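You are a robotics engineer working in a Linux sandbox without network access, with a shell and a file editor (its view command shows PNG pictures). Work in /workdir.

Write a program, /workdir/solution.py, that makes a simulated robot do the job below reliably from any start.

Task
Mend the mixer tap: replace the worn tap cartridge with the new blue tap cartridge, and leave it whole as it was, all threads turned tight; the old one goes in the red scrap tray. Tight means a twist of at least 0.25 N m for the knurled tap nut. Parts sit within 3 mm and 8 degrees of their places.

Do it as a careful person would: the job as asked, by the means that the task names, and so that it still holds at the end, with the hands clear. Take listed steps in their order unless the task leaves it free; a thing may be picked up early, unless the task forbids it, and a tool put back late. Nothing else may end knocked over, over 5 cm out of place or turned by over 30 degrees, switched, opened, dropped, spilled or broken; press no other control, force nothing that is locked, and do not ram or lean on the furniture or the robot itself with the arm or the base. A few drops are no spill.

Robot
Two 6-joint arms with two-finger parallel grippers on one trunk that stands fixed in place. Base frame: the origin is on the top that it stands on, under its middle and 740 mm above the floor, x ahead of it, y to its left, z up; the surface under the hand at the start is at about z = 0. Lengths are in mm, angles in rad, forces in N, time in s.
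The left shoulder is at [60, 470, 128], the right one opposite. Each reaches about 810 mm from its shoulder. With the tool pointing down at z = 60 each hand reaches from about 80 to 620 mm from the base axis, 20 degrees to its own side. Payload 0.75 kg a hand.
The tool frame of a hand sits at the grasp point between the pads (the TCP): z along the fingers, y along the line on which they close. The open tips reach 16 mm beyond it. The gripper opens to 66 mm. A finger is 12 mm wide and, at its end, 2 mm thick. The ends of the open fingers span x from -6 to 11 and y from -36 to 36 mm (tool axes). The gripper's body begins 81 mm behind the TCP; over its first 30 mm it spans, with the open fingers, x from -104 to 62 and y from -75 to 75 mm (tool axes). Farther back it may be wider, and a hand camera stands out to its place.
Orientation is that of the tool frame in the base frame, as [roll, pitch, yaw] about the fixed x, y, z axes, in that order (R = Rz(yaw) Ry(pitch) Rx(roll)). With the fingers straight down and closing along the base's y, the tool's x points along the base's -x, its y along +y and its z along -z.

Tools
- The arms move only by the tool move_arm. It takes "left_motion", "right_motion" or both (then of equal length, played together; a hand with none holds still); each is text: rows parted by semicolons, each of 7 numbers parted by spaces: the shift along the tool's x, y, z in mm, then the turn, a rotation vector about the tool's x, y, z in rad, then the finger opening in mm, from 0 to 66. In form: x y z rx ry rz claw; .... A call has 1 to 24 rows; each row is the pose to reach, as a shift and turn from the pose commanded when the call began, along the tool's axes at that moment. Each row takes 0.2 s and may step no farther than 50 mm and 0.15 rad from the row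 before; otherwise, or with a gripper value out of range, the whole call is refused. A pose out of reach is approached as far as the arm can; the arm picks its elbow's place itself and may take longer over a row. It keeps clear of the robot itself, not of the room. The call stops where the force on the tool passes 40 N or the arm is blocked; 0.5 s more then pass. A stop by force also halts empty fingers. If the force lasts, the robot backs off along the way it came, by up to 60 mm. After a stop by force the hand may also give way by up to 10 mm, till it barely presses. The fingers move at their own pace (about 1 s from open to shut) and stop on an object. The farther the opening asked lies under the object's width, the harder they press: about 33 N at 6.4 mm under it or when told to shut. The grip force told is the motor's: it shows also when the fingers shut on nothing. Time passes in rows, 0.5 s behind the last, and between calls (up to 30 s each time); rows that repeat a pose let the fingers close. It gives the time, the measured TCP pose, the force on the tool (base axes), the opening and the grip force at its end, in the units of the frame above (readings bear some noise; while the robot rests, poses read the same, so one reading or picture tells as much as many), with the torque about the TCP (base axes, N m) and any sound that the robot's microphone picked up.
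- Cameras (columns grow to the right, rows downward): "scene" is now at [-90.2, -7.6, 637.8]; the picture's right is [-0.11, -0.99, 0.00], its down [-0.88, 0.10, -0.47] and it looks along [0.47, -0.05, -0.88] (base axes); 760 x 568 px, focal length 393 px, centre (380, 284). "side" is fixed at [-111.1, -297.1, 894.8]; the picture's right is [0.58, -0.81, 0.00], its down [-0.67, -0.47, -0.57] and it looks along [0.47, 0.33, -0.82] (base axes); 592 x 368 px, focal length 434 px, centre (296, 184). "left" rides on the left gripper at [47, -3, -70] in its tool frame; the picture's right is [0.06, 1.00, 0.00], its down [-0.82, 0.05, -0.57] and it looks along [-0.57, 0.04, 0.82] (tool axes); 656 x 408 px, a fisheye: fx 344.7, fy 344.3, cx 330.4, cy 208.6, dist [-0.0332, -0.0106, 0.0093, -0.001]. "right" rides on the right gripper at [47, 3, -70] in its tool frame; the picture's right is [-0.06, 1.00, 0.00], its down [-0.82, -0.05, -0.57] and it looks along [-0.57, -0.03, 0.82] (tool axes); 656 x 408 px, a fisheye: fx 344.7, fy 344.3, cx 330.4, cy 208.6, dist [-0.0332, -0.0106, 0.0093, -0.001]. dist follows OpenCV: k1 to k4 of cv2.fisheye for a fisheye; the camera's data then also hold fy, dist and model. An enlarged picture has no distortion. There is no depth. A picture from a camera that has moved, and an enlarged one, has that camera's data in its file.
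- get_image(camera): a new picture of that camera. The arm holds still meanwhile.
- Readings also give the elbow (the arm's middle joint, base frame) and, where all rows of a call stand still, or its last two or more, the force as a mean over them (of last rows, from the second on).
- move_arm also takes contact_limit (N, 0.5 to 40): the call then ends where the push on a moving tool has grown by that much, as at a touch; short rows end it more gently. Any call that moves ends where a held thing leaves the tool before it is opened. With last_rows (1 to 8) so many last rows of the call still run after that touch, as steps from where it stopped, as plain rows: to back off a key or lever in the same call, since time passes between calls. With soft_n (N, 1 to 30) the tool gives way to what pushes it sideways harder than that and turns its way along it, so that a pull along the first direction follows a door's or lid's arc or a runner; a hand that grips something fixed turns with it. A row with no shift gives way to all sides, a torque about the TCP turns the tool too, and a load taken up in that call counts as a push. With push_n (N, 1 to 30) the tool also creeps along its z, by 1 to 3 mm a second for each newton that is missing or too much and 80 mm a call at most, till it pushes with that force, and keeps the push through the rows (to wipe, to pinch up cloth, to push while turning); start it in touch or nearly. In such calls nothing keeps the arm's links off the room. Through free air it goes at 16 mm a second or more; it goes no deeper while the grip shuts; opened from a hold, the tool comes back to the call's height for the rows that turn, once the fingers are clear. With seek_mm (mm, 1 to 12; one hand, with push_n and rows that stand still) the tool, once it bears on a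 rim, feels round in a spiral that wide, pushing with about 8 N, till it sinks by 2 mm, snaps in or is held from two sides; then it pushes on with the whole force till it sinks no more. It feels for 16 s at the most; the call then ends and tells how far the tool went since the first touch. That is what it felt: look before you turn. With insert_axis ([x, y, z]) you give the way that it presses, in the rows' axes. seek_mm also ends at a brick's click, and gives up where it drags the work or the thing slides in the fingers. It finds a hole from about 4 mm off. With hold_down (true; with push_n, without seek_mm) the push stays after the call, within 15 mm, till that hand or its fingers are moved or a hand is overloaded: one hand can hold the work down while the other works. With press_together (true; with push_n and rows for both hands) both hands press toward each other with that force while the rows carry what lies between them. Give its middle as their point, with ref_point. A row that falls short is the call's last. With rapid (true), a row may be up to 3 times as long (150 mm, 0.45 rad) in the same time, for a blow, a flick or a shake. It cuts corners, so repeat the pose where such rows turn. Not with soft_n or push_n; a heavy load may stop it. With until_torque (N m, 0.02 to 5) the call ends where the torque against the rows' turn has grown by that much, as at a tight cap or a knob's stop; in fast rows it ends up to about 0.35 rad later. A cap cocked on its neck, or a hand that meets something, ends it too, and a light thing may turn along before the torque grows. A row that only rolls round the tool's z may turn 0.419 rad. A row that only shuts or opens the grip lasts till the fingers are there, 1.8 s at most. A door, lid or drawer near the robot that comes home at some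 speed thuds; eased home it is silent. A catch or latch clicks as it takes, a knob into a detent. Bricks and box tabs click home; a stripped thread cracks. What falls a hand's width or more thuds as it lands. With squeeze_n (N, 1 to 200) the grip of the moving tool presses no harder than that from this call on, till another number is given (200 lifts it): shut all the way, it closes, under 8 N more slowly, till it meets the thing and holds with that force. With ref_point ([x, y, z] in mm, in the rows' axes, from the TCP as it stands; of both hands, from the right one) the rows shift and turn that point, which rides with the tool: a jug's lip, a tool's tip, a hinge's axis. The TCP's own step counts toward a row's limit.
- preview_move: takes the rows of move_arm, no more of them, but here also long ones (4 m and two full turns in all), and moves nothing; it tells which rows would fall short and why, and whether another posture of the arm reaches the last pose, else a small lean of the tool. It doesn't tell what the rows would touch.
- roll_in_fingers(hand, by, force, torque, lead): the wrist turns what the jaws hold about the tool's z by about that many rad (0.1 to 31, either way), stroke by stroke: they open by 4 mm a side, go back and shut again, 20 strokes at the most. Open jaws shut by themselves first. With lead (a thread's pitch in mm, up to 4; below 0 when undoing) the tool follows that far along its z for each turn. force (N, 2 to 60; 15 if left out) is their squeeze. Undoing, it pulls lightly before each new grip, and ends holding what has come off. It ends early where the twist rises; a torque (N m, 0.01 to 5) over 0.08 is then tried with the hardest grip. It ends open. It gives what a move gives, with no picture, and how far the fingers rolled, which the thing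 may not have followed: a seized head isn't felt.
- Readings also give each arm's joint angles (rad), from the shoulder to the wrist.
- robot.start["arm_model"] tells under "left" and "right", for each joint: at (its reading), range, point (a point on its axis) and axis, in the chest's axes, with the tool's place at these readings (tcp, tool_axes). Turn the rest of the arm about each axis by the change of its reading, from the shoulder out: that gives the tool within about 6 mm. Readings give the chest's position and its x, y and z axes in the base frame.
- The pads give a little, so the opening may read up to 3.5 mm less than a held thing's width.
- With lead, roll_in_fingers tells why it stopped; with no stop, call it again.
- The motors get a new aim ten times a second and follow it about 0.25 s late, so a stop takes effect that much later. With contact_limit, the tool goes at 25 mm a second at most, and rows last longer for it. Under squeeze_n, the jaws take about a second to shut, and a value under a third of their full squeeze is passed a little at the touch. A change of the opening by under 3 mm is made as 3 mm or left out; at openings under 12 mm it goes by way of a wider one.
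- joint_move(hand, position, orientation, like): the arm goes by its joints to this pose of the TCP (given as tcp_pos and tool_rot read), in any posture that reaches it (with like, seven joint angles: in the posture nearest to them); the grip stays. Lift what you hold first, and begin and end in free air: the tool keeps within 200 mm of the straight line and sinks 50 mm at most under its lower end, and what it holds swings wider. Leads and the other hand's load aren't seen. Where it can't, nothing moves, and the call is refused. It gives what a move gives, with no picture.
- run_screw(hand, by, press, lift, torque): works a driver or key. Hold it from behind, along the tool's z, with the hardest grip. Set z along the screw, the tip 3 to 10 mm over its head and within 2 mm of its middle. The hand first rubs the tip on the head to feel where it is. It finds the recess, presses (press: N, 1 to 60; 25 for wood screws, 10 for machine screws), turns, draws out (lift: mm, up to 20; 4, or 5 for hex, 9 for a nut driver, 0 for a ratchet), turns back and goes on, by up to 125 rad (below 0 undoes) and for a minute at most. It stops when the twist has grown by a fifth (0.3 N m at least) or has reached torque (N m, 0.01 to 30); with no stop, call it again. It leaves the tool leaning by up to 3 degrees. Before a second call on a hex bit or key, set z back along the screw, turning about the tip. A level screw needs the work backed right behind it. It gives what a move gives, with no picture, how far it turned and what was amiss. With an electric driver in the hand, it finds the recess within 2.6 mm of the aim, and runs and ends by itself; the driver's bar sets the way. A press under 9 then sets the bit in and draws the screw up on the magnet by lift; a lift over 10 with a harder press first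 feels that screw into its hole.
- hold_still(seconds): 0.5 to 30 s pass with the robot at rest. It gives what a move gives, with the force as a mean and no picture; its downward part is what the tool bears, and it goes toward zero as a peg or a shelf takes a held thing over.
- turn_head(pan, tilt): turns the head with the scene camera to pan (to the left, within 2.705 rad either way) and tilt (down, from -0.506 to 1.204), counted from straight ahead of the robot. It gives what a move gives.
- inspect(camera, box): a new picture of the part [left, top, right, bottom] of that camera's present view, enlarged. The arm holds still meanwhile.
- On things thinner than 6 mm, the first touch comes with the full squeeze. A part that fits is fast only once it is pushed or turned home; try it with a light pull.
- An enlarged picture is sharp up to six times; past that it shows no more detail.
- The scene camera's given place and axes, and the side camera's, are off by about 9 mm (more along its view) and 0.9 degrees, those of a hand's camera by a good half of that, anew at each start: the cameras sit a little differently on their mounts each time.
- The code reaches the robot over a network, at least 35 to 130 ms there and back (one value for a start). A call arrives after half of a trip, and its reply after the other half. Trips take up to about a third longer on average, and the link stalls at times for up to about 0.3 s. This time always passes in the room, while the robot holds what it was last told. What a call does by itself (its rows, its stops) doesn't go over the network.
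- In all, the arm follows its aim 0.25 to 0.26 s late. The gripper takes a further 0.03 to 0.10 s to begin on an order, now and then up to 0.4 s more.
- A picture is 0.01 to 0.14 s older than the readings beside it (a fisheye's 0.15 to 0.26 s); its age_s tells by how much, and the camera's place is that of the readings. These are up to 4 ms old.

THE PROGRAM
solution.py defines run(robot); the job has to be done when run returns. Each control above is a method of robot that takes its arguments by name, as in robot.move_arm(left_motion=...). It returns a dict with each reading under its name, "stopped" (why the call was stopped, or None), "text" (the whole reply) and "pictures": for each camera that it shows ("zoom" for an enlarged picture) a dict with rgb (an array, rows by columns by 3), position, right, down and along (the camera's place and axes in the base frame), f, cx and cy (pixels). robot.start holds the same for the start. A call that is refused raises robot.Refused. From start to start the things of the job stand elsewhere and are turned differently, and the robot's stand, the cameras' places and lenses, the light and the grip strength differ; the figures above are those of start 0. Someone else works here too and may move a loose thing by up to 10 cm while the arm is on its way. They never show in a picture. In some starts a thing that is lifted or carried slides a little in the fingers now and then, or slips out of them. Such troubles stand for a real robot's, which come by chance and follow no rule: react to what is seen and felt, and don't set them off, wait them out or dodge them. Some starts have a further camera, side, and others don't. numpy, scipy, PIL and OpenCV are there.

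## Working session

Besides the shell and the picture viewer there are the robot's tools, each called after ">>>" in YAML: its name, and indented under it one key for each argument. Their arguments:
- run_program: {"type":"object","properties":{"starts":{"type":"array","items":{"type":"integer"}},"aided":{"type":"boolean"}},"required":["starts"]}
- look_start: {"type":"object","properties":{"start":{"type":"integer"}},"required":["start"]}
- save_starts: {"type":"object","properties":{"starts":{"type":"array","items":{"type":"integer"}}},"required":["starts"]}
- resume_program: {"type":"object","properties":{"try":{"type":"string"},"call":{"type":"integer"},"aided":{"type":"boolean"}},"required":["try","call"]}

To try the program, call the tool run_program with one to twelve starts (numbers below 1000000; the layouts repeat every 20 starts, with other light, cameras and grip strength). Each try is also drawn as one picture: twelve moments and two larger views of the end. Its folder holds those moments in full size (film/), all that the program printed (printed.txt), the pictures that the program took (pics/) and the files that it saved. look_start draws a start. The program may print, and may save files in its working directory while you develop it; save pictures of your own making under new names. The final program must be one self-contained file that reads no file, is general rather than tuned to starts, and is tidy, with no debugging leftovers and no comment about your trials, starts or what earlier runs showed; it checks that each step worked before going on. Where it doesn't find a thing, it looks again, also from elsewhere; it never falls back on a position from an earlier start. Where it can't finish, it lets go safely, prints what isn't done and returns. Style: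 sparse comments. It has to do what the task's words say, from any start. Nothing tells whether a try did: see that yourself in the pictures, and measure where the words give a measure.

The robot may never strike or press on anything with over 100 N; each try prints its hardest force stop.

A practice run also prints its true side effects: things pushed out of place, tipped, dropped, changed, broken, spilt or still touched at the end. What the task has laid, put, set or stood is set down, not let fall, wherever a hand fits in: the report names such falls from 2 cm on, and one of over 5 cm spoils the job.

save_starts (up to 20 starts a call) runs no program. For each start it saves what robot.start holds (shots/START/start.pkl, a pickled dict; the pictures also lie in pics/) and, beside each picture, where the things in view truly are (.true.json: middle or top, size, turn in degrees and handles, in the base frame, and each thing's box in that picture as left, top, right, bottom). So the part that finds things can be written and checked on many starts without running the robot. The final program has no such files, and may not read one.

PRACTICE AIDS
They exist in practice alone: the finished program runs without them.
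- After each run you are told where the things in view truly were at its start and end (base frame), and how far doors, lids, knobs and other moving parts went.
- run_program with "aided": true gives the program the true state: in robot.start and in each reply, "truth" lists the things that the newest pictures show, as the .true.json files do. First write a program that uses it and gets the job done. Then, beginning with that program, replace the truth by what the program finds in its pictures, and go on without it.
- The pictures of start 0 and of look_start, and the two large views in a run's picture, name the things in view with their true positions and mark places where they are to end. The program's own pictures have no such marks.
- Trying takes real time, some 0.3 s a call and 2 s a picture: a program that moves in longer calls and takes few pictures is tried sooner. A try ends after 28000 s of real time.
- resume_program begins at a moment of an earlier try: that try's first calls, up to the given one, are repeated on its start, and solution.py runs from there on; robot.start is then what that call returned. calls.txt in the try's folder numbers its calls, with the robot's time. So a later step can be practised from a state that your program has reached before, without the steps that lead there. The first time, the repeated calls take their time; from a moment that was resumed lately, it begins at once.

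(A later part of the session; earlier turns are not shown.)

View /workdir/pics/m.png

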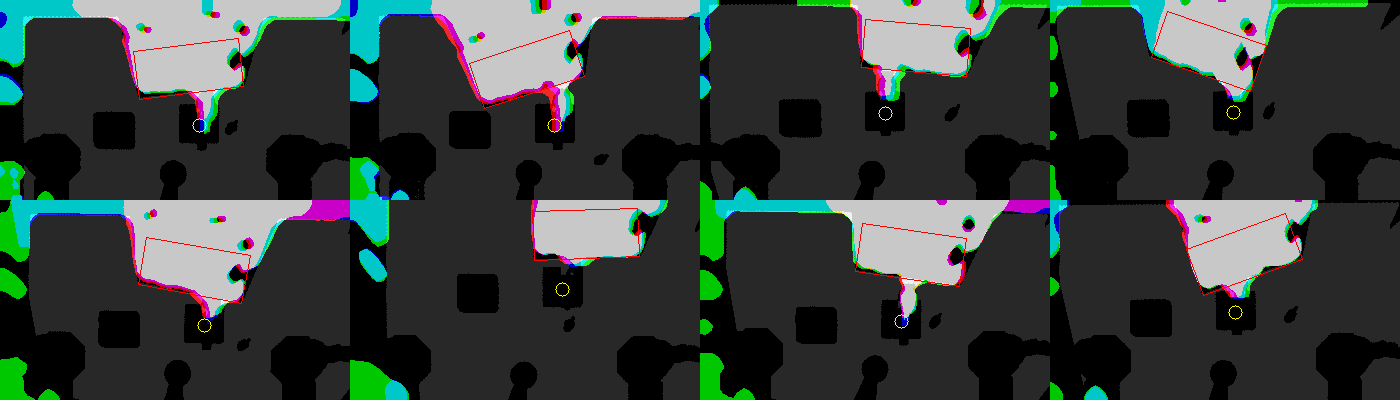

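```bash
cd /workdir && cat src/g_job.py
```

```text
# ---------------------------------------------------------------- the job

WIDE = [110, 0, 550, 240]
IN_HAND = (20, 0.5, 20, 0.008, 0.2, 0.02)
HEAD_POSES = ((-0.25, 1.1), (0.35, 1.1), (-0.8, 1.1))
TRAY, TRAY_FLOOR = np.array([65.0, 75.0, 25.0]), 4.0
POST = np.array([[[-60, -35, 0], [30, 35, 600]], [[-48, -48, 0], [48, 48, 20]]])
FOOT = np.array([[[-150, -100, 0], [100, 100, 18]], [[-65, -65, 0], [65, 65, 170]]])
Way = collections.namedtuple("Way", "arm spot grasp opening side")


class Job:
    def __init__(self, robot):
        self.robot, self.mishaps = robot, (Trouble, robot.Refused, ValueError)
        self.right, self.left = Arm(robot, "right"), Arm(robot, "left")
        self.parts = self.worn, self.nut, self.ring, self.dome, self.lever, self.new = parts()
        self.stack = list(self.parts[:-1])
        self.tap = self.tray = self.hold = self.perch = None
        self.head = np.eye(4)
        self.before, self.misses = [], []

    @property
    def top(self):
        return max([128] + [part.seat + part.shape.height for part in self.stack])

    def level(self, p):
        """The height of what a part at that place rests on: the board, the tray or the table."""
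        within = lambda X, size: (abs(apply(inv(X), p)[:2]) < size[:2]).all()
        return BOARD[2] * within(self.tap, BOARD) + TRAY_FLOOR * within(self.tray, TRAY)

    # ------------------------------------------------------------ looking with the head

    def scene(self, point=None, half=0):
        """The head's picture, or its enlargement round a point."""
        if point is None:
            view = self.overview = View(self.robot.get_image(camera="scene")["pictures"]["scene"])
            self.lens = view.T
            view.T = view.T @ self.head
            return view
        whole = self.overview
        r = half * whole.f / norm(point - whole.T[:3, 3]) * np.array([1.34, 1])
        c = np.clip(whole.project(point), r, np.array([whole.w, whole.h]) - r)
        view = View(self.robot.inspect(camera="scene", box=[int(a) for a in (*(c - r), *(c + r))])["pictures"]["zoom"])
        view.T = whole.T @ inv(self.lens) @ view.T
        view.fresh = sample(whole.fresh, view.within(whole))
        return view

    def head_views(self):
        for pan, tilt in HEAD_POSES:
            self.robot.turn_head(pan=pan, tilt=tilt)
            self.robot.hold_still(seconds=0.5)
            yield self.scene()

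    def look_round(self, look, name):
        for view in self.head_views():
            if (found := look(view)) is not None:
                return found
        raise Trouble(f"the {name} was not found")

    def find_tap(self, whole):
        board = guess_board(whole)
        if board is None:
            return None
        view, found = self.scene(board[:3, 3] + 60 * UP, 150), []
        for quarter in range(4):
            fit = fit_board(view, inv(board @ spin(quarter * np.pi / 2)) @ view.T, 2, False)
            if fit:
                seen = view.T @ inv(fit[0])
                found.append((seen, fit_shape(view, WHOLE_TAP, seen, seen, np.array([1, 1, 1, 0.01, 0.01, 0.02]))[1]))
        say("tap candidates", [(round(f[1], 2), show(f[0])) for f in found])
        if not found:
            return None
        seen = best(found)[0]
        tap = upright(seen[:3, 3] * [1, 1, 0], heading(seen))
        self.head = inv(self.lens) @ tap @ inv(seen) @ self.lens
        return tap

    def find_tray(self, whole):
        for place in blobs(whole, whole.mask("red"), 10, 9000, 40000):
            return upright(place * [1, 1, 0], heading(self.tap))
        return None

    # ------------------------------------------------------------ finding a loose part

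    def suspects(self, view, part, before=None):
        """Where something shows that is not accounted for, nearest first to where the part last was."""
        board, tray, *others = (view.covered(apply(X, block(*zip(low - 2, high + 2, (2, 2, 2))))) for X, low, high in self.boxes(part))
        plain = view.mask("mat") + board * view.mask("wood") + tray * view.mask("red") > 0
        fresh = (~plain if before is None else changes(view, before)) & ~np.any(others, 0)
        own = view.mask("brass" if part.colour in ("warm", "wood") else part.colour) > 0
        view.fresh = cv2.dilate(cleaned(fresh, 2), np.ones((7, 7) if view is self.overview else (25, 25))).astype(np.float32)
        places = []
        for mask in (own & fresh & ~plain, fresh):
            for place in blobs(view, cleaned(mask, 3), 20, 120, 7500):
                likely = before is not None or place[0] > 0 and norm(place) > 90 and sample(self.leaflet, cell(place)[None, None]) > 0
                if likely and norm(place - self.tap[:3, 3]) < 600 and all(norm(place - p) > 20 for p in places):
                    places.append(place)
        return sorted(places, key=lambda p: norm(p - part.last))[:5]

    def examine(self, view, part, place, rests, tilt):
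        """How the part fits best near that place on each of its sides: quality, spot and side. rests: heights and slants to try."""
        found, own = [], view.mask(part.colour) * view.fresh * view.covered(place + block(*[(-45, 45, 2)] * 2, (0, 0, 1)))
        for side, shape in enumerate(part.sides):
            centre, guesses = (shape.points.min(0) + shape.points.max(0)) / 2, []
            for height, slant in rests:
                seen = pose(turn(slant), view.on_plane(view.project(place), height + centre[2]))
                for yaw in [heading(self.tap)] if part.spins(side) else np.arange(0, 2 * np.pi, 7 / norm(shape.points - centre, axis=1).max()):
                    guesses.append(scan(view, shape, seen @ spin(yaw) @ shift(*-centre), (21, 21, 0, 0, 0, 0), 3.5))
            for guess, _ in sorted(guesses, key=lambda g: -g[1])[:4]:
                span = (4, 4, 0, 0, 0, 0 if part.spins(side) else 0.15)
                X, quality = fit_part(view, shape, part.colour, guess, span, (20, 20, 1, tilt, tilt, 1 if span[5] else 0.001))
                quality *= 0.6 + 0.4 * own[view.covered(apply(X, 1.1 * shape.points - 0.1 * centre))].sum() / (own.sum() + 1)
                doubt = 0.1 * sum(norm(apply(X, centre) - T[:3, 3]) < 30 for T in self.misses)
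                if guess[2, 2] > 0.999:
                    X = upright([*X[:2, 3], self.level(apply(X, centre))], heading(X))
                    doubt += 0.2 * (abs(X[2, 3] - guess[2, 3]) > 5)
                found.append((quality - min(doubt, 0.2) - 0.4 * (tilt - 0.02), X, side))
        say("search", part.name, place, tilt, " ".join(f"{max(f[0] for f in found if f[2] == k):.2f}" for k in range(len(part.sides))), show(max(found, key=lambda f: f[0])[1]), self.robot.true(part))
        return found

    def poses(self, view, part, place, tilt):
        """Fits of the part near that place: lying level, or else leaning on the board's edge."""
        levels = {self.level(place + d) for d in block((-15, 15, 2), (-15, 15, 2), (0, 0, 1))}
        found = self.examine(view, part, place, [(level, 0 * UP) for level in levels], tilt)
        p = apply(inv(self.tap), place)[:2]
        k = np.argmax(abs(p) - BOARD[:2])
        if abs(abs(p[k]) - BOARD[k]) < 35 and max(fit[0] for fit in found) < 0.58:
            edge = np.cross(UP, np.sign(p[k]) * self.tap[:3, k])
            found += self.examine(view, part, place, [(BOARD[2] / 2, angle * edge) for angle in (0.22, 0.45)], 0.15)
        return found

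    def sightings(self, part):
        """Fits of the part at all that may be it, as seen by the head and then by the hands."""
        for view, before in zip(self.head_views(), self.before):
            self.bare, self.leaflet = from_above(view, "mat") > 0.5, from_leaflet(view)
            for reference in (before, None) if part is self.new else (before,):
                for place in self.suspects(view, part, reference):
                    yield self.poses(self.scene(place, 80), part, place, 0.02)
        for arm, x, y in ((self.right, -60, -110), (self.right, -60, 90), (self.right, -190, -130), (self.left, -90, 200)):
            above = self.tap @ downward([x, y, 260])
            if arm.posture(above) is not None:
                self.travel(arm, above)
                view = arm.picture(WIDE)
                self.park(arm)
                for place in self.suspects(view, part):
                    yield self.poses(view, part, place, 0.04)

    def search(self, part):
        self.park(self.right)
        self.park(self.left)
        found = [(0.3, None, 0)]
        for count, fits in enumerate(self.sightings(part)):
            found = sorted(found + fits, key=lambda fit: -fit[0])
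            if found[0][0] > max(0.45, 0.62 - 0.03 * count):
                break
        self.robot.turn_head(pan=HEAD_POSES[0][0], tilt=HEAD_POSES[0][1])
        if found[0][1] is None:
            raise Trouble(f"the {part.name} was not found")
        part.lay(*found[0][1:])

    # ------------------------------------------------------------ looking with a hand

    def sight(self, span=3):
        """A hand picture over the tap; the board in it corrects the arm's pose."""
        arm = self.right
        view = arm.picture(WIDE)
        fit = fit_board(view, inv(self.tap) @ view.T, span, self.lever not in self.stack + [arm.load])
        before = arm.T
        if fit:
            arm.learn(self.tap @ fit[0], fit[1])
            view.T = arm.T @ arm.mount
        say("   sight", "jump " + str(gap(before, arm.T)[:3]) if fit else "NO BOARD", "tool", show(inv(self.tap) @ arm.T @ pose(DOWN)))
        return view

    def in_hand(self, arm, view):
        """Measures how the part sits in the fingers, for it may slide."""
        part, fits = arm.load, [(arm.T @ self.hold, 0.38)]
        for sunk, span, doubt in ((0, (3, 0, 3, 0, 0.08, 0), 0), (9, (7, 0, 14, 0, 0.16, 0), 0.04), (5, (10, 0, 18, 0, 0.6, 0), 0.06)):
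            X, quality = fit_part(view, part.shape, part.colour, shift(z=-sunk) @ arm.T @ self.hold, span, IN_HAND)
            fits.append((X, quality - doubt))
            if best(fits)[1] > 0.52:
                break
        self.hold = inv(arm.T) @ best(fits)[0]
        say("   in hand", part.name, show(part.grasp @ self.hold), round(best(fits)[1], 2), "at", show(inv(self.tap) @ best(fits)[0]), self.robot.true(part, self.tap), [round(float(f[1]), 2) for f in fits[1:]])

    def on_table(self, arm, view, part, guess, reach):
        spins = part.spins(part.side)
        tilt = 0.1 if guess[2, 2] < 0.99 else 0.012 if arm.sightings and arm.T[2, 2] < -0.93 else 0.05
        X, quality = fit_part(view, part.sides[part.side], part.colour, guess,
                              (reach, reach, reach / 3, 0, 0, 0 if spins else min(0.2, reach / 60)), (20, 20, 20, tilt, tilt, 0.001 if spins else 1))
        say("   on table", part.name, show(X), round(quality, 2), self.robot.true(part))
        if quality < (0.33 if part.side else 0.4):
            return None
        if not arm.sightings:
            arm.learn(guess @ inv(X) @ view.T, np.diag([0.1] * 3 + [4000] * 3))
            X, view.T = arm.T @ arm.mount @ inv(view.T) @ X, arm.T @ arm.mount
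        return X

    def on_tap(self, part, leans=()):
        """Looks down on the tap for the part: its pose on or above its seat, perhaps with one of the leans, or None."""
        self.travel(self.right, self.tap @ downward([0, 0, np.clip(self.right.T[2, 3], self.top + 35, self.top + 75)]))
        view, yaw, shape = self.sight(), 0.0 if part.round else 1.0, part.shape
        fit = lambda guess, reach, tilt: fit_part(view, shape, part.colour, guess, (reach, reach, 4, 0, 0, yaw * reach / 20),
                                                  (20, 20, 20, tilt, tilt, yaw + 0.001))
        X, quality = fit(self.tap @ shift(z=part.seat), 3, 0.01)
        if quality < 0.6:
            raised = [self.tap @ shift(z=part.seat + height) for height in np.arange(4, part.entry + 24, 8)]
            cocked = [scan(view, shape, T @ pose(p=shape.middle) @ spin(a) @ pitch(lean) @ spin(-a) @ pose(p=-shape.middle), (21, 21, 0, 0, 0, 0), 3.5)
                      for T in raised for lean in leans for a in np.arange(8) * np.pi / 4]
            raised += [T for T, _ in sorted(cocked, key=lambda guess: -guess[1])[:6]]
            X, quality = best([(X, quality + 0.1)] + [fit(T, 7, 0.1) for T in raised])
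        say("   SEATED", part.name, show(inv(self.tap @ shift(z=part.seat)) @ X), round(quality, 2), self.robot.true(part, self.tap))
        return X if quality - 0.1 * sum(norm(gap(X, T)[:3]) < 8 for T in self.misses) > 0.53 else None

    # ------------------------------------------------------------ room

    def boxes(self, part):
        """What stands about, other than the part: each a pose with the low and the high corner."""
        column = np.array([28, 28, self.top])
        fixed = [(self.tap, BOARD * [-1, -1, 0], BOARD), (self.tray, TRAY * [-1, -1, 0], TRAY),
                 (self.tap, column * [-1, -1, 0], column), (self.tap, SPOUT * [1, -1, 0.7], SPOUT * [0, 1, 1])]
        loose = [(p.spot, p.sides[p.side].points) for p in self.parts if p.spot is not None and p is not part]
        loose += [(self.tap @ shift(z=self.lever.seat), LEVER.points)] * (self.lever in self.stack)
        return fixed + [(X, points.min(0), points.max(0)) for X, points in loose]

    def obstacles(self, part):
        """The same with the robot's own post and its arms' feet."""
        feet = [(pose(p=arm.shoulder * [1, 1, 0]), *box) for arm in (self.right, self.left) for box in FOOT]
        return self.boxes(part) + feet + [(np.eye(4), *box) for box in POST]

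    def room(self, T, opening, part, slim=False):
        """How far the hand at T keeps from everything but the part; the fingers may come close to what is under them."""
        points = apply(T, hand_points(opening, slim))
        if points[:, 2].min() < -1 or not from_box(points + UP, self.tap, -BOARD, BOARD).all():
            return 0.0
        points[:, 2] += 8 * (points[:, 2] < 30)
        return min(sample(self.leaflet, cell(points)[None]).min(), *(from_box(points, *box).min() for box in self.obstacles(part)))

    def stance(self, part, side):
        """The held part's pose on a spot from which it comes to rest on that side, without the hand leaning too far."""
        rest = part.sides[side].frame
        fingers = (rest @ inv(self.hold))[:3, 2]
        for lean in (0.78, 0.65, 0.5, 0.35):
            excess = max(0, np.arccos(-fingers[2].clip(-1, 1)) - lean)
            frame = part.shape.resting(pose(turn(excess * unit(np.cross(UP, fingers) + 1e-9))) @ rest).frame
            if apply(frame @ inv(self.hold), hand_points(66))[:, 2].min() > -2:
                break
        return frame

    def spot_costs(self, part, arms):
        """For each cell of the table: the room round it, and what speaks against putting the part there."""
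        view = self.scene()
        things = sum(from_above(view, colour) for colour in ("blue", "red", "warm")) > 0.5
        free = (self.bare & ~things) | (from_above(view, "mat") > 0.5)
< truncated lines 255-361 >
..., part, X, reach)
            if seen is None and (reach > 10 or not part.side and grasp[2, 2] < -0.95):
                return False
            X = X if seen is None else seen
            if keyed and (angle := lug_angle(view, X)):
                part.lay(upright([*X[:2, 3], way.spot[2, 3]], heading(X) + angle), 0)
                return False
        return arm.descend(X @ grasp, 1)

    def pick_up(self, part, way):
        arm, shape = way.arm, part.sides[part.side]
        part.spot, arm.claw = None, way.opening
        self.misses.append(way.spot @ way.grasp)
        if not (self.line_up(part, way) and self.grip(arm, part, inv(shape.frame) @ way.grasp)):
            self.let_go(arm, way.opening, 40)
            return False
        self.misses = []
        p = apply(inv(self.tap), way.spot[:3, 3]) * [1, 1, 0]
        away = self.tap[:3, :3] @ (p - np.clip(p, SPOUT * [1, -1, 0], SPOUT * [0, 1, 0]))
        aside = away * max(0, 45 / (norm(away) + 1) - 1)
        arm.glide(*(pose(p=lift) @ arm.T for lift in (12 * UP, aside + 14 * UP, aside + 30 * UP)), step=10, rest=1)
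        self.in_hand(arm, arm.picture(WIDE))
        return True

    def set_down(self, arm, spot, side=0):
        part = arm.load
        goal = lambda height: shift(z=height) @ spot @ self.stance(part, side) @ inv(self.hold)
        self.travel(arm, goal(22))
        self.in_hand(arm, arm.picture(WIDE))
        arm.descend(goal(6), 4)
        for _ in range(5):
            before = arm.T
            arm.press(4, 5)
            X = arm.T @ self.hold @ inv(self.stance(part, side))
            if gap(arm.T, before)[2] < 1.5 and X[2, 3] < spot[2, 3] + 6:
                break
        say("   down", show(X), self.robot.true(part))
        part.lay(upright([*X[:2, 3], spot[2, 3]], heading(X)), side)
        self.let_go(arm, gape(arm.held), 38 - np.clip(apply(self.hold, part.shape.points)[:, 2].min(), -45, 0))

    def fetch(self, arm, part):
        """Ends with the part in this arm's fingers, held the way it goes on the tap."""
        other = self.left if arm is self.right else self.right
        for _ in range(min(10, 15 - len(self.misses))):
            if part.spot is None:
                self.search(part)
            for way in itertools.chain(*(self.ways(part, part.spot, part.side, (arm, other), cramped) for cramped in (False, True))):
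                self.park(other if way.arm is arm else arm)
                if way.arm.reaches(way.spot @ way.grasp):
                    break
            else:
                self.misses.append(part.spot)
                part.spot = None
                raise Trouble(f"the {part.name} is out of reach")
            say("   grasp", way.arm.side, show(way.grasp @ inv(part.sides[part.side].frame @ part.grasp)), part.side, way.side, way.opening)
            if self.pick_up(part, way):
                tipped, askew = part.side, gap(np.eye(4), part.grasp @ self.hold)
                if way.arm is arm and not tipped and norm(askew[:3]) < 18 and norm(askew[3:]) < 0.2:
                    return
                self.set_down(way.arm, self.free_spot(part, way.side, (way.arm, way.arm if way.side else arm)), way.side)
                if tipped and part.shape is CARTRIDGE:
                    part.spot = None
        raise Trouble(f"the {part.name} could not be picked up")

    # ------------------------------------------------------------ on the tap

    def take_off(self, part):
        arm, seated = self.right, self.tap @ shift(z=part.seat)
        grasp = (seated if self.perch is None else self.perch) @ part.grasp
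        arm.claw = part.opening
        self.misses += [] if self.perch is None else [self.perch]
        above = grasp @ shift(z=min(-30, grasp[2, 3] - self.top - 32))
        self.travel(arm, above)
        arm.settle(above, 2.5)
        self.sight()
        arm.descend(grasp @ shift(z=-8), 1.5)
        self.sight()
        arm.descend(grasp, 1.0)
        if part is self.nut:
            self.unscrew(4 if self.perch is None else 0)
        elif not self.grip(arm, part, part.grasp):
            raise Lost(f"the {part.name} was not gripped")
        self.forget(part)
        self.misses = []
        free = lambda: shift(z=self.top + 14 - part.seat) @ seated @ inv(self.hold)
        arm.glide(shift(z=np.clip(gap(arm.T, free())[2], 0, 30)) @ arm.T, step=6)
        if not arm.glide(free(), step=10, rest=1):
            raise Lost(f"the {part.name} does not come off")
        self.in_hand(arm, self.sight())
        arm.glide(free(), step=8)

    def unscrew(self, least):
        """Turns the nut back under a light pull; from the least number of strokes on, it tries whether it comes away."""
        arm, home = self.right, self.right.q[5]
        for stroke in range(bool(least), 10):
            if stroke:
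                arm.roll(2.7 - arm.q[5])
            if not self.grip(arm, self.nut, self.nut.grasp):
                raise Lost("the nut was not gripped")
            low = arm.T[2, 3]
            arm.play([arm.row(shift(z=-4))])
            if stroke and arm.roll(-2.7 - arm.q[5])["stopped"]:
                raise Lost("the nut does not turn freely")
            if stroke >= least:
                arm.glide(shift(z=16) @ arm.T, step=5)
                say("   pulled", arm.T[2, 3] - low, arm.force)
                if arm.T[2, 3] > low + 6.5 and arm.force[2] > -15:
                    arm.glide(shift(z=14) @ arm.T, step=7)
                    return arm.roll(home - arm.q[5])
                arm.glide(shift(z=-16) @ arm.T, step=8)
            arm.play([arm.row(shift(z=2.7))])
            arm.load = None
            arm.fingers(self.nut.opening)
        raise Trouble("the nut does not come off")

    def put_on(self, part):
        arm = self.right
        goal = lambda height: self.tap @ shift(z=part.seat + height) @ inv(self.hold)
        offset = lambda: inv(self.tap @ shift(z=part.seat)) @ arm.T @ self.hold
        look = lambda: self.in_hand(arm, self.sight())
        clear = self.top + 14 - part.seat
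        self.travel(arm, goal(clear + 10))
        look()
        arm.descend(goal(clear), 2)
        for attempt in range(6):
            if offset()[2, 3] > max(part.entry + 25, clear - 8):
                arm.descend(goal(clear - 11), 1.2)
            arm.descend(goal(part.entry + 7), 1)
            look()
            arm.descend(goal(part.entry + 3), 0.6)
            say("   lined up", show(offset()))
            if attempt:
                arm.press(part.push, 6, seek_mm=3)
            for _ in range(6):
                before = arm.T
                arm.press(part.push, 6)
                say("   pressed", show(offset()), arm.force)
                if gap(arm.T, before)[2] < 1.5:
                    break
            look()
            if arm.snapped or offset()[2, 3] < (6.5 if part is self.nut else 3):
                break
            say("! stuck", show(offset()))
            arm.glide(goal(part.entry + 14), step=8, rest=1)
            look()
        else:
            raise Trouble(f"the {part.name} does not go on")
        home = arm.q[5]
        fast = self.tighten() if part is self.nut else arm.snapped or part is not self.lever
        say("   fast" if fast else "! NOT FAST", part.name)
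        self.stack.append(part)
        self.let_go(arm, 66, 0)
        if part is self.nut:
            arm.roll(home - arm.q[5])
        arm.glide(shift(z=self.top + 35 - goal(0)[2, 3]) @ goal(0), step=12, rest=1)
        X = self.on_tap(part)
        if not fast or X is not None and (X[2, 3] > part.seat + 3.5 or X[2, 2] < 0.992):
            raise Lost(f"the {part.name} is not home")

    def tighten(self):
        """Runs the nut down stroke by stroke, then draws it up in small steps. False if it binds early or never."""
        arm, turned, drag = self.right, 0.0, [0.05]
        for _ in range(24):
            if arm.q[5] > 2.4:
                arm.load = None
                arm.fingers(self.nut.opening)
                arm.roll(-2.7 - arm.q[5])
                slid = (self.nut.grasp @ self.hold)[2, 3]
                if slid < -4:
                    arm.glide(shift(z=slid) @ arm.T, step=6)
                if not self.grip(arm, self.nut, shift(z=slid * (slid < -4)) @ inv(self.hold)):
                    raise Lost("the nut was not gripped")
            start = arm.q[5]
            reply = arm.roll(min(2.7, 2.55 - start), 0.25 if turned < 12 else 0.13, until_torque=0.2)
            turned += arm.q[5] - start
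            say("   turned", round(turned, 2), show(inv(self.tap) @ arm.T @ pose(DOWN)), arm.torque, reply["stopped"])
            if not reply["stopped"] and arm.torque[2] < 0.3:
                drag.append(arm.torque[2])
                continue
            twists = [0.0]
            while len(twists) < 16 and arm.q[5] < 2.97 and twists[-1] < 0.45:
                arm.roll(0.03)
                twists.append(arm.torque[2] - np.median(drag))
            say("   twists", np.array(twists), np.median(drag))
            if np.sort(twists)[-2] > 0.33 or twists[-1] >= 0.45:
                return turned > 12
        return False

    # ------------------------------------------------------------ the steps

    def forget(self, part):
        self.stack = [other for other in self.stack if other is not part]
        part.spot = self.perch = None

    def take(self, arm, part):
        """Gets the part into the arm's fingers, from the tap or from the table."""
        if part in self.stack or self.perch is not None:
            self.park(self.left)
            self.take_off(part)
            if arm is self.right:
                return
            self.set_down(self.right, self.free_spot(part, 0, (self.right, self.left)))
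        self.fetch(arm, part)

    def tray_spot(self, arm):
        """A spot in the middle of the tray as the hand sees it, for the tray may have been moved."""
        for _ in range(4):
            self.travel(arm, self.tray @ shift(z=45) @ inv(self.hold))
            view = arm.picture([0, 0, 656, 300])
            depth = from_mat(view) * (from_above(view, "red", 20) > 0.5)
            away = norm(TABLE - self.tray[:3, 3], axis=-1)
            spot = np.unravel_index((np.minimum(depth, 55) - 0.2 * away).argmax(), away.shape)
            say("   tray", self.tray[:3, 3], TABLE[spot], depth[spot])
            if depth[spot] > 45 and away[spot] < 35:
                return upright(TABLE[spot] + TRAY_FLOOR * UP, heading(self.tap))
            self.park(arm)
            self.tray = self.look_round(self.find_tray, "scrap tray")
        raise Trouble("the scrap tray was not found")

    def strip(self, part):
        self.take(self.right, part)
        self.set_down(self.right, self.free_spot(part, 0, (self.right,)))

    def scrap(self, part):
        arm = self.left
        if part.spot is None and part not in self.stack and self.perch is None:
            self.search(part)
            self.tray = self.look_round(self.find_tray, "scrap tray")
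            if self.level(apply(part.spot @ part.sides[part.side].frame, part.waists[0])) == TRAY_FLOOR:
                return
        self.take(arm, part)
        self.set_down(arm, self.tray_spot(arm))
        view = arm.picture(WIDE)
        if self.on_table(arm, view, part, part.spot, 7) is None or sample(from_mat(view), cell(part.spot[None, None, :3, 3])) < 25:
            raise Lost(f"the {part.name} does not stand in the tray")
        self.park(arm)

    def mount(self, part):
        self.take(self.right, part)
        self.put_on(part)

    def free_hand(self, part, lost):
        """Puts down what is held, or opens the fingers and lifts them. True if the part may have stayed on the tap."""
        arm = self.left if self.left.load or self.left.T[2, 3] < 200 else self.right
        if arm.load and not lost:
            side = np.argmin([(shape.frame @ inv(self.hold))[2, 2] for shape in part.sides])
            self.set_down(arm, self.free_spot(part, side, (arm,)), side)
            self.forget(part)
            return False
        near = norm(gap(arm.T, self.tap)[:2]) < 90 and arm.T[2, 3] > 120
        if lost:
            part.last = arm.T[:3, 3] * [1, 1, 0]
            self.forget(part)
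        self.let_go(arm, 66 if near else gape(arm.held or 66), 0)
        arm.glide(shift(z=max(10, (self.top + 70 if near else 120) - arm.T[2, 3])) @ arm.T, step=12)
        return near or not lost

    def recover(self, part, trouble):
        lost = isinstance(trouble, Lost)
        say("! RECOVER", part.name, trouble, show(inv(self.tap) @ self.right.T))
        if self.free_hand(part, lost) and part.spot is None and part not in self.stack:
            self.park(self.left)
            self.perch = self.on_tap(part, () if lost else (0.25, 0.5))

    def persist(self, step, part):
        say({"strip": "TAKE OFF", "scrap": "SCRAP", "mount": "PUT ON"}[step.__name__], part.name)
        trouble = None
        for _ in range(7):
            try:
                if trouble:
                    self.recover(part, trouble)
                return step(part)
            except self.mishaps as error:
                trouble = error
                say(traceback.format_exc()) if not isinstance(error, Trouble) else 0
        with contextlib.suppress(*self.mishaps):
            self.free_hand(part, isinstance(trouble, Lost))
        raise trouble

    def prepare(self):
        for arm in (self.left, self.right):
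            arm.claw = 66
            for yaw in (0, 0.6, -0.6, 1.2):
                arm.glide(*arm.line(self.lookout(arm) @ spin(yaw)), rest=1)
                if arm.calibrate():
                    break
            else:
                raise Trouble(f"the {arm.side} camera does not show the fingers")
        self.tap = self.look_round(self.find_tap, "tap")
        self.tray = self.look_round(self.find_tray, "scrap tray")
        self.before = list(self.head_views())
        for part in self.parts:
            part.last = self.tap[:3, 3]
        self.search(self.new)
        self.travel(self.right, self.tap @ downward([-15, 0, 285]))
        self.sight(10)

    def mend(self):
        steps = [(f"take off the {part.name}", self.strip, part) for part in self.stack[:0:-1]]
        steps += [("put the worn cartridge in the tray", self.scrap, self.worn)]
        steps += [(f"fit the {part.name}", self.mount, part) for part in (self.new, *self.stack[1:])]
        try:
            self.prepare()
            while steps:
                self.persist(*steps[0][1:])
                del steps[0]
            print("The tap is mended and the worn cartridge is in the tray.")
        except self.mishaps as trouble:
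            print(f"Stopped: {trouble}. Not done:", "; ".join(step[0] for step in steps))
        for arm in (self.right, self.left):
            with contextlib.suppress(*self.mishaps):
                if self.tray is not None:
                    self.park(arm)


def run(robot):
    Job(robot).mend()
```

```bash
cd /workdir && cat src/f_scene.py src/c_arm.py
```

```text
# ---------------------------------------------------------------- the table from the head

CELL = 4.0
TABLE = np.stack(np.meshgrid(np.arange(-100, 700, CELL), np.arange(-700, 700, CELL), [0.0], indexing="ij"), -1)[:, :, 0]


def from_above(view, colour, z=0.0):
    uv = view.project(TABLE + z * UP)
    return sample(view.mask(colour), uv) * view.shows(uv)


def cell(points):
    return (points[..., 1::-1] - TABLE[0, 0, 1::-1]) / CELL


def blobs(view, mask, z, least, most):
    """Middles of the mask's patches whose area, seen square on, lies between least and most."""
    count, labels, stats, middles = cv2.connectedComponentsWithStats(mask.astype(np.uint8))
    places = view.on_plane(middles[1:], z)
    depth = apply(inv(view.T), places)[:, 2]
    area = stats[1:, cv2.CC_STAT_AREA] * depth ** 3 / view.f ** 2 / norm(places - view.T[:3, 3], axis=1)
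    return list(places[(area > least) & (area < most) & (depth > 0)])


def cleaned(mask, size):
    return cv2.morphologyEx(mask.astype(np.uint8), cv2.MORPH_OPEN, np.ones((size, size)))


def guess_board(view):
    """The board's pose, up to quarter turns, where wood lies inside its outline and mat outside."""
    wood, mat = (cv2.GaussianBlur(from_above(view, colour, BOARD[2]), (0, 0), 1) for colour in ("wood", "mat"))
    places = TABLE[cv2.dilate(wood, np.ones((15, 15))) > 0.8][:, None]
    P, _, N = board_outline(np.zeros(3), 10)
    best = (0.3, None)
    for yaw in np.radians(np.arange(-45, 45, 5)) if len(places) else ():
        inner, outer = (cell(places + (P + s * N) @ turn(yaw * UP).T) for s in (-7, 12))
        score = (sample(wood, inner) * sample(mat, outer)).mean(1)
        if score.max() > best[0]:
            best = (score.max(), upright(places[score.argmax(), 0], yaw))
    return best[1]


def changes(view, before):
    """Where the view differs from an earlier one, leaving out where the mat has come free."""
    uv = view.within(before)
    mat, was_mat = view.mask("mat") > 0, sample(before.mask("mat"), uv) > 0.5
    d = cv2.GaussianBlur(view.log - sample(before.log, uv), (0, 0), 1)
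    return (abs(d - np.median(d[mat & was_mat], 0)).max(-1) > 0.13) & before.shows(uv) & (was_mat | ~mat)


def distance(free):
    """For each cell of the table, how far it is to one that is not free."""
    return CELL * cv2.distanceTransform(free.astype(np.uint8), cv2.DIST_L2, 5)


def from_mat(view):
    return distance(cv2.medianBlur(from_above(view, "mat", 20), 3) < 0.5)


def from_leaflet(view):
    bright = sample(view.light, view.project(TABLE)) > 0.7 * np.median(view.light[view.mask("mat") > 0])
    return distance(cv2.blur(from_above(view, "grey") * bright, (21, 21)) < 0.47)


def from_box(points, X, low, high):
    local = apply(inv(X), points)
    return norm(local - np.clip(local, low, high), axis=-1)


def hand_points(opening, slim=False):
    """Points on the fingers, the camera and the gripper's body, in the tool frame. The body is a box, or else its rail and bracket."""
    fingers = [[x, side * (opening / 2 + y), 16 - t] for t in np.linspace(0, 97, 20) for side in (-1, 1)
               for x in np.linspace(-1.6 - 0.167 * t, 8.7 + 0.249 * t, 3) for y in (0, 2 + 0.284 * t)]
    body = [block((-38, 38, 5), (-75, 75, 8), (-81, -121, 3)), block((-104, 62, 9), (-25, 25, 3), (-100, -160, 4))] if slim \
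        else [block((-104, 62, 9), (-75, 75, 8), (-81, -141, 3))]
    return np.vstack([fingers, block((35, 70, 3), (-22, 22, 4), (-62, -81, 2)), *body])


# ---------------------------------------------------------------- the arm

class Arm:
    """One arm. T is its tool's true pose: the reading, corrected by what its camera has seen."""

    JOINTS = [0, 1, 3, 4, 5, 6]

    def __init__(self, robot, side):
        self.robot, self.side = robot, side
        model = robot.start["arm_model"][side]
        chest = pose(np.array(robot.start["chest axes"], float).T, robot.start["chest position"])
        self.points = apply(chest, model["point"])[self.JOINTS]
        self.directions = unit(np.array(model["axis"], float)[self.JOINTS]) @ chest[:3, :3].T
        self.zero, self.limits = np.array(model["at"])[self.JOINTS], np.array(model["range"])[self.JOINTS]
        self.shoulder = self.points[1]
        self.mount = self.load = self.held = None
        self.sightings, self.snapped = [], False
        self.errors = np.zeros(10)
        self.note(robot.start)
        self.claw = min(66.0, round(self.width))

    def note(self, reply):
        get = lambda name: reply[f"{self.side}_{name}"]
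        self.reply = reply
        read = pose(Rotation.from_euler("xyz", get("tool_rot")).as_matrix(), get("tcp_pos"))
        self.q = np.array(get("joint angles"), float)[self.JOINTS]
        self.force, self.torque = np.array(get("wrist_force")), np.array(get("wrist_torque"))
        self.width = get("grip_width")
        if heard := re.search(r"heard: .*(snap|pop)", reply["text"]):
            self.snapped = heard[1] == "snap"
        self.read, self.tool = read, inv(self.chain(self.q)[-1]) @ read
        self.T = self.true(self.q, self.tool, self.errors)
        return reply

    def chain(self, q):
        """How far each link has moved from where the model has it."""
        T, out = np.eye(4), []
        for R, point in zip(turn(self.directions * (q - self.zero)[:, None]), self.points):
            T = T @ pose(R, point - R @ point)
            out.append(T)
        return np.array(out)

    def true(self, q, tool, errors):
        return upright(errors[6:9], errors[9]) @ self.chain(q + errors[:6])[-1] @ tool

    def joints(self, T, q):
        """The joint readings, found from q on, at which the tool is truly at T; None if out of reach."""
        T, q = inv(upright(self.errors[6:9], self.errors[9])) @ T, q + self.errors[:6]
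        for _ in range(25):
            links = self.chain(q)
            d = gap(links[-1] @ self.tool, T)
            if norm(d * [1, 1, 1, 100, 100, 100]) < 0.02:
                return q - self.errors[:6]
            axes = np.einsum("kij,kj->ki", links[:, :3, :3], self.directions)
            points = np.einsum("kij,kj->ki", links[:, :3, :3], self.points) + links[:, :3, 3]
            step = np.linalg.lstsq(np.c_[np.cross(axes, T[:3, 3] - d[:3] - points), axes].T, d, rcond=None)[0]
            q = q + step / max(1, abs(step).max() / 0.4)
        return None

    def posture(self, T):
        """The joint readings for the tool at T with the elbow up and the wrist unflipped; None if too near a limit."""
        x, y = T[:2, 3] - self.shoulder[:2]
        bearing = np.arctan2(y, x)
        q = self.joints(T, np.array([bearing, 0.3, 1.2, 0, 1.6, bearing - np.arctan2(-T[0, 1], T[1, 1])]))
        if q is None:
            return None
        q[5] = wrap(q[5])
        margin = np.array([0.1, 0.1, 0.25, 1.3, 0.06, 0.05])
        return q if q[4] > 0.25 and (abs(q - self.limits.mean(1)) < np.ptp(self.limits, axis=1) / 2 - margin).all() else None

    def line(self, goal):
        """Poses on the straight line to the goal, turning the way round that the joints allow."""
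        q = self.posture(goal)
        if q is None:
            raise Trouble(f"the {self.side} arm does not reach far enough")
        count = 2 + int(max(norm(gap(self.T, goal)[:2]) / 25, abs(q - self.q).max() / 0.3))
        return [pose(self.true(self.q + t * (q - self.q), self.tool, self.errors)[:3, :3], blend(self.T, goal, t)[:3, 3])
                for t in np.linspace(0, 1, count)]

    def eased(self, path):
        """The poses, tilted back where the wrist does not bend that far."""
        q = self.q
        for T in path:
            for _ in range(20):
                q = q if (found := self.joints(T, q)) is None else found
                if found is None or q[4] < self.limits[4, 1] - 0.05:
                    break
                T = pose(turn(-0.04 * self.chain(q)[4, :3, :3] @ self.directions[4]) @ T[:3, :3], T[:3, 3])
            yield T

    def learn(self, camera, information):
        """Refits the joints' offsets to the camera poses seen so far; the newest counts most."""
        self.sightings = self.sightings[-7:] + [(self.q, self.tool, camera, np.linalg.cholesky(information).T)]
        prior = np.array([0.03] * 6 + [10, 10, 4, 0.02])
        drift = np.array([1.5] * 3 + [0.006] * 3)

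        def residuals(errors):
            out = [errors / prior]
            for age, (q, tool, seen, root) in enumerate(self.sightings[::-1]):
                E = inv(seen) @ self.true(q, tool, errors) @ self.mount
                e = np.r_[E[:3, 3], rotvec(E[:3, :3])]
                out.append(e / drift / 2 if age else root @ e)
            return np.concatenate(out)

        self.errors = least_squares(residuals, self.errors, x_scale=prior, max_nfev=8).x
        self.note(self.reply)

    def motion(self, rows):
        return {f"{self.side}_motion": "; ".join(" ".join(f"{v:.4f}" for v in row) for row in rows)}

    def play(self, rows, **options):
        reply = self.note(self.robot.move_arm(**self.motion(rows), **options))
        if self.load and self.width < max(self.claw + 2, self.held - 5):
            raise Lost(f"the {self.load.name} slipped out of the fingers")
        return reply

    def commands(self, path):
        """The poses to ask for so that the tool truly follows the path, as far as that is in reach."""
        q, out = self.q, []
        for T in path:
            q = self.joints(T, q)
            if q is None:
                break
            out.append(self.chain(q)[-1] @ self.tool)
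        return out

    def row(self, E):
        return [*E[:3, 3], *rotvec(E[:3, :3]), self.claw]

    def reaches(self, T):
        """Whether the tool gets there, with a margin, without meeting the robot's own body."""
        inward = pose(p=12 * unit((self.shoulder - T[:3, 3]) * [1, 1, 0]) - 8 * UP)
        path = self.commands([shift(z=120) @ P for P in self.line(T)[1:]] + [inward @ T])
        path = path[::-1 - len(path) // 20][::-1]
        reply = self.robot.preview_move(**self.motion([self.row(inv(self.read) @ P) for P in path]))
        say("   preview", len(path), reply["text"][:300]) if "every row" not in reply["text"] else 0
        return not re.search(rf" {len(path)} \(row [^;]*body", reply["text"])

    def glide(self, *targets, step=30.0, rest=0, **options):
        """Through the poses in straight lines, easing in and out. False if stopped on the way."""
        corners = [self.T, *targets]
        legs = [max(norm(d[:3]) / step, norm(d[3:]) / 0.125, 1e-6) for d in map(gap, corners, corners[1:])]
        ends = np.r_[0, np.cumsum(legs)]
        ramp = [0.35, 0.7] if ends[-1] > 2.5 else []
        paces = np.array(ramp + [1.0] * int(np.ceil(ends[-1] - 2 * sum(ramp))) + ramp[::-1])
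        path = []
        for s in np.cumsum(paces) / paces.sum() * ends[-1]:
            k = min(np.searchsorted(ends, s) - 1, len(legs) - 1)
            path.append(blend(corners[k], corners[k + 1], (s - ends[k]) / legs[k]))
        start, wanted, path = self.read, len(path), self.commands(path)
        whole = len(path) == wanted
        path += path[-1:] * rest
        while path:
            count = len(path) if len(path) <= 23 else 18
            part, path = path[:count], path[count:]
            reply = self.play([self.row(inv(start) @ T) for T in part], **options)
            start = part[-1]
            if reply["stopped"] or "out of reach" in reply["text"]:
                return False
        return whole

    def roll(self, angle, pace=0.4, **options):
        """Turns the wrist alone; positive is clockwise as seen from above."""
        count = 1 + int(abs(angle) / pace)
        return self.play([[0, 0, 0, 0, 0, angle * (i + 1) / count, self.claw] for i in range(count)], **options)

    def settle(self, target, within=0.8, tries=5):
        """Corrects by the readings until the tool rests at the target."""
        for _ in range(tries):
            d = gap(self.T, target)
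            if norm(d[:3] * [1, 1, 0.4]) < within and norm(d[3:]) < 0.012 * within:
                return True
            if not self.glide(blend(self.T, target, 1.0 if norm(d[:3]) > 6 else 0.8), step=15):
                return False
        return False

    def descend(self, target, within=0.7):
        """Down in shrinking steps, so that the joints' friction keeps its sense while the aim is corrected."""
        for left in (14, 7, 3, 1):
            if left + 1.5 < apply(inv(self.T), target[:3, 3])[2] and not self.glide(target @ shift(z=-left), step=12):
                return False
        for _ in range(5):
            E = inv(self.T) @ target
            if norm(E[:2, 3]) < within and -3 < E[2, 3] < 2 and norm(rotvec(E[:3, :3])) < 0.015 * within:
                break
            overshoot, touching = -E[2, 3] * (-3 < E[2, 3] < 0), self.force[2] > 10
            if not self.glide(target @ shift(z=overshoot - 4 * touching)):
                return False
        return True

    def press(self, force, rows, **options):
        """Creeps straight down till it pushes with that force."""
        way = (inv(self.read) @ self.commands([shift(z=-5) @ self.T])[0])[:3, 3]
        return self.play([self.row(np.eye(4))] * rows, push_n=force, insert_axis=unit(way).tolist(), **options)

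    def fingers(self, opening, rest=0, **options):
        self.claw = opening
        return self.play([[0] * 6 + [opening]] * (1 + rest), **options)

    def picture(self, box):
        view = View(self.robot.inspect(camera=self.side, box=box)["pictures"]["zoom"])
        if self.mount is not None:
            view.T = self.T @ self.mount
        return view

    def calibrate(self):
        view = self.picture([140, 70, 520, 290])
        self.mount = fit_mount(view, inv(self.read) @ view.T, self.width)
        return self.mount is not None
```

```bash
cd /workdir && sed -n 250,365p src/g_job.py
```

```text
    def spot_costs(self, part, arms):
        """For each cell of the table: the room round it, and what speaks against putting the part there."""
        view = self.scene()
        things = sum(from_above(view, colour) for colour in ("blue", "red", "warm")) > 0.5
        free = (self.bare & ~things) | (from_above(view, "mat") > 0.5)
        room = distance(cv2.medianBlur(free.astype(np.uint8), 3))
        for X, low, high in self.obstacles(part):
            room = np.minimum(room, from_box(TABLE, X, low - 200 * UP, high + 200 * UP))
        away = norm(TABLE - self.tap[:3, 3], axis=-1)
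        tail = np.min([sample(room, cell(TABLE - x * self.tap[:3, 0])) + x / 4 for x in (0, 35, 70)], 0) if part is self.lever else room
        short = lambda value, least: np.maximum(0, least - value)
        cost = 0.6 * away + 1.2 * short(away, 170) + 2 * short(tail, 65) + 20 * short(tail, 42) + short(TABLE[..., 0], 100)
        cost += short(self.leaflet, 145) + 20 * short(self.leaflet, 110) + 20 * short(norm(TABLE, axis=-1), 140)
        for arm in arms:
            reach = norm((TABLE - arm.shoulder)[..., :2], axis=-1)
            cost += 2 * short(-reach, -420) + 20 * short(-reach, -540) + short(reach, 270) + 20 * short(reach, 220)
        return room, cost

    def free_spot(self, part, side, arms):
        """Where the held part can rest on that side with room for the hand, now and when it is taken up again."""
        room, cost = self.spot_costs(part, arms)
        grasp = self.stance(part, side) @ inv(self.hold)
        for index in np.argsort(cost, axis=None)[:4000:8]:
            for yaw in (0, 1, -1, 2, -2, 3, -3, 4)[:8 if side or grasp[2, 2] > -0.8 else 1]:
                X = upright(TABLE.reshape(-1, 3)[index], heading(self.tap) + yaw * np.pi / 4)
                if sample(room, cell(apply(X, part.sides[side].points))[None]).min() > 12 \
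                        and self.room(shift(z=4) @ X @ grasp, 66 if side else part.opening, part) > 14 \
                        and all(arms[0].posture(shift(z=z) @ X @ grasp) is not None for z in (0, 70)) \
                        and any(way.side == part.after[side] for way in self.ways(part, X, side, arms[-1:])):
                    say("   spot", show(X), cost.flat[index])
                    return X
        raise Trouble(f"there is no room for the {part.name}")

    # ------------------------------------------------------------ moving

    def travel(self, arm, goal):
        """To the goal, over whatever stands in between."""
        points = np.vstack([hand_points(arm.claw)] + ([apply(self.hold, arm.load.shape.points)] if arm.load else []))
        for margin in (0, 40):
            path = arm.line(goal)
            for T in path:
                P = apply(T, points)
                floor = np.full(len(P), 46.0 if arm.load else 105.0)
                for X, low, high in self.boxes(arm.load):
                    aside = from_box(P, X, low - 999 * UP, high + 999 * UP)
                    floor = np.maximum(floor, X[2, 3] + high[2] + 24 - 2 * np.maximum(0, aside - 30))
                wrist = apply(T, [0, 0, -200]) - arm.shoulder
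                highest = np.sqrt(max(0, 585 ** 2 - wrist[:2] @ wrist[:2])) - wrist[2]
                T[2, 3] += min(max(0, (floor + margin - P[:, 2]).max()), highest)
            if arm.glide(*(arm.eased(path) if len(path) > 2 else []), goal, rest=1) or norm(gap(arm.T, goal)[:3]) < 12:
                return
            say("! travel", arm.reply["text"][-200:])
        raise Trouble(f"the {arm.side} arm was stopped on its way")

    @staticmethod
    def lookout(arm):
        return downward([280, np.sign(arm.shoulder[1]) * 410, 300])

    def park(self, arm):
        if norm(gap(arm.T, self.lookout(arm))[:3]) > 100:
            self.travel(arm, self.lookout(arm))

    def grip(self, arm, part, grasp):
        """Asks the fingers no farther shut than their full force needs."""
        width = part.width(grasp)
        arm.fingers(width - 10 if width > 22 else 0, 1)
        self.hold, arm.held = inv(grasp), arm.width
        arm.load = part if max(2.5, width - 5) < arm.width < width + 6.5 else None
        return arm.load is not None

    @staticmethod
    def let_go(arm, opening, lift):
        before, arm.load = arm.T, None
        arm.fingers(opening, 1)
        arm.glide(before @ shift(z=-lift), step=12, rest=1)

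    # ------------------------------------------------------------ on the table

    def ways(self, part, spot, side, arms, cramped=False):
        """The ways to pick the part up that leave room for the hand and suit the joints, the best first."""
        options, turns = [], np.arange(-5, 7) * np.pi / 6 if part.spins(side) else [0]
        offsets = [(0, 0, 0)] + [(-4, 0, 0), (4, 0, 0)] * cramped
        for (cost, grasp, after), offset in itertools.product(part.grasps(side), offsets):
            grasp = grasp @ shift(*offset)
            width = part.width(inv(part.sides[side].frame) @ grasp)
            for angle, opening in itertools.product(turns, {gape(width), min(66, width + 10)}):
                X = spot @ spin(angle)
                room = self.room(X @ grasp, opening, part, cramped)
                if room > 1:
                    tried = sum(norm(gap(X @ grasp, other) * [1, 1, 1, 60, 60, 60]) < 25 for other in self.misses)
                    total = cost + norm(offset) + abs(angle) / 2 + 6 * tried + 3 * max(0, 7 - room) + (width - opening) / 8
                    options += [(total + 8 * i, Way(arm, X, grasp, opening, after)) for i, arm in enumerate(arms)]
        for _, way in sorted(options, key=lambda option: option[0]):
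            if all(way.arm.posture(way.spot @ way.grasp @ shift(z=-height)) is not None for height in (0, 85)):
                yield way

    def line_up(self, part, way):
        """Brings the fingers round the part, looking three times on the way. False if it is not as expected."""
        arm, X, grasp = way.arm, way.spot, way.grasp
        clear = np.clip(apply(inv(grasp), part.sides[part.side].points)[:, 2].min(), -45, 0) - 16
        for height, reach in ((clear - 40, 24), (clear - 6, 7), (0, 3)):
            goal = X @ grasp @ shift(z=height)
            keyed = reach > 10 and part is self.new and not part.side and grasp[2, 2] < -0.99
            if keyed:
                goal = goal @ shift(x=-20) @ pitch(0.35)
            if reach > 10:
                self.travel(arm, goal)
                arm.settle(goal, 4, 2)
            elif not arm.descend(goal, 2 if height else 1):
                return False
            view = arm.picture(WIDE)
            seen = self.on_table(arm, view, part, X, reach)
            if seen is None and (reach > 10 or not part.side and grasp[2, 2] < -0.95):
                return False
            X = X if seen is None else seen
            if keyed and (angle := lug_angle(view, X)):
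```

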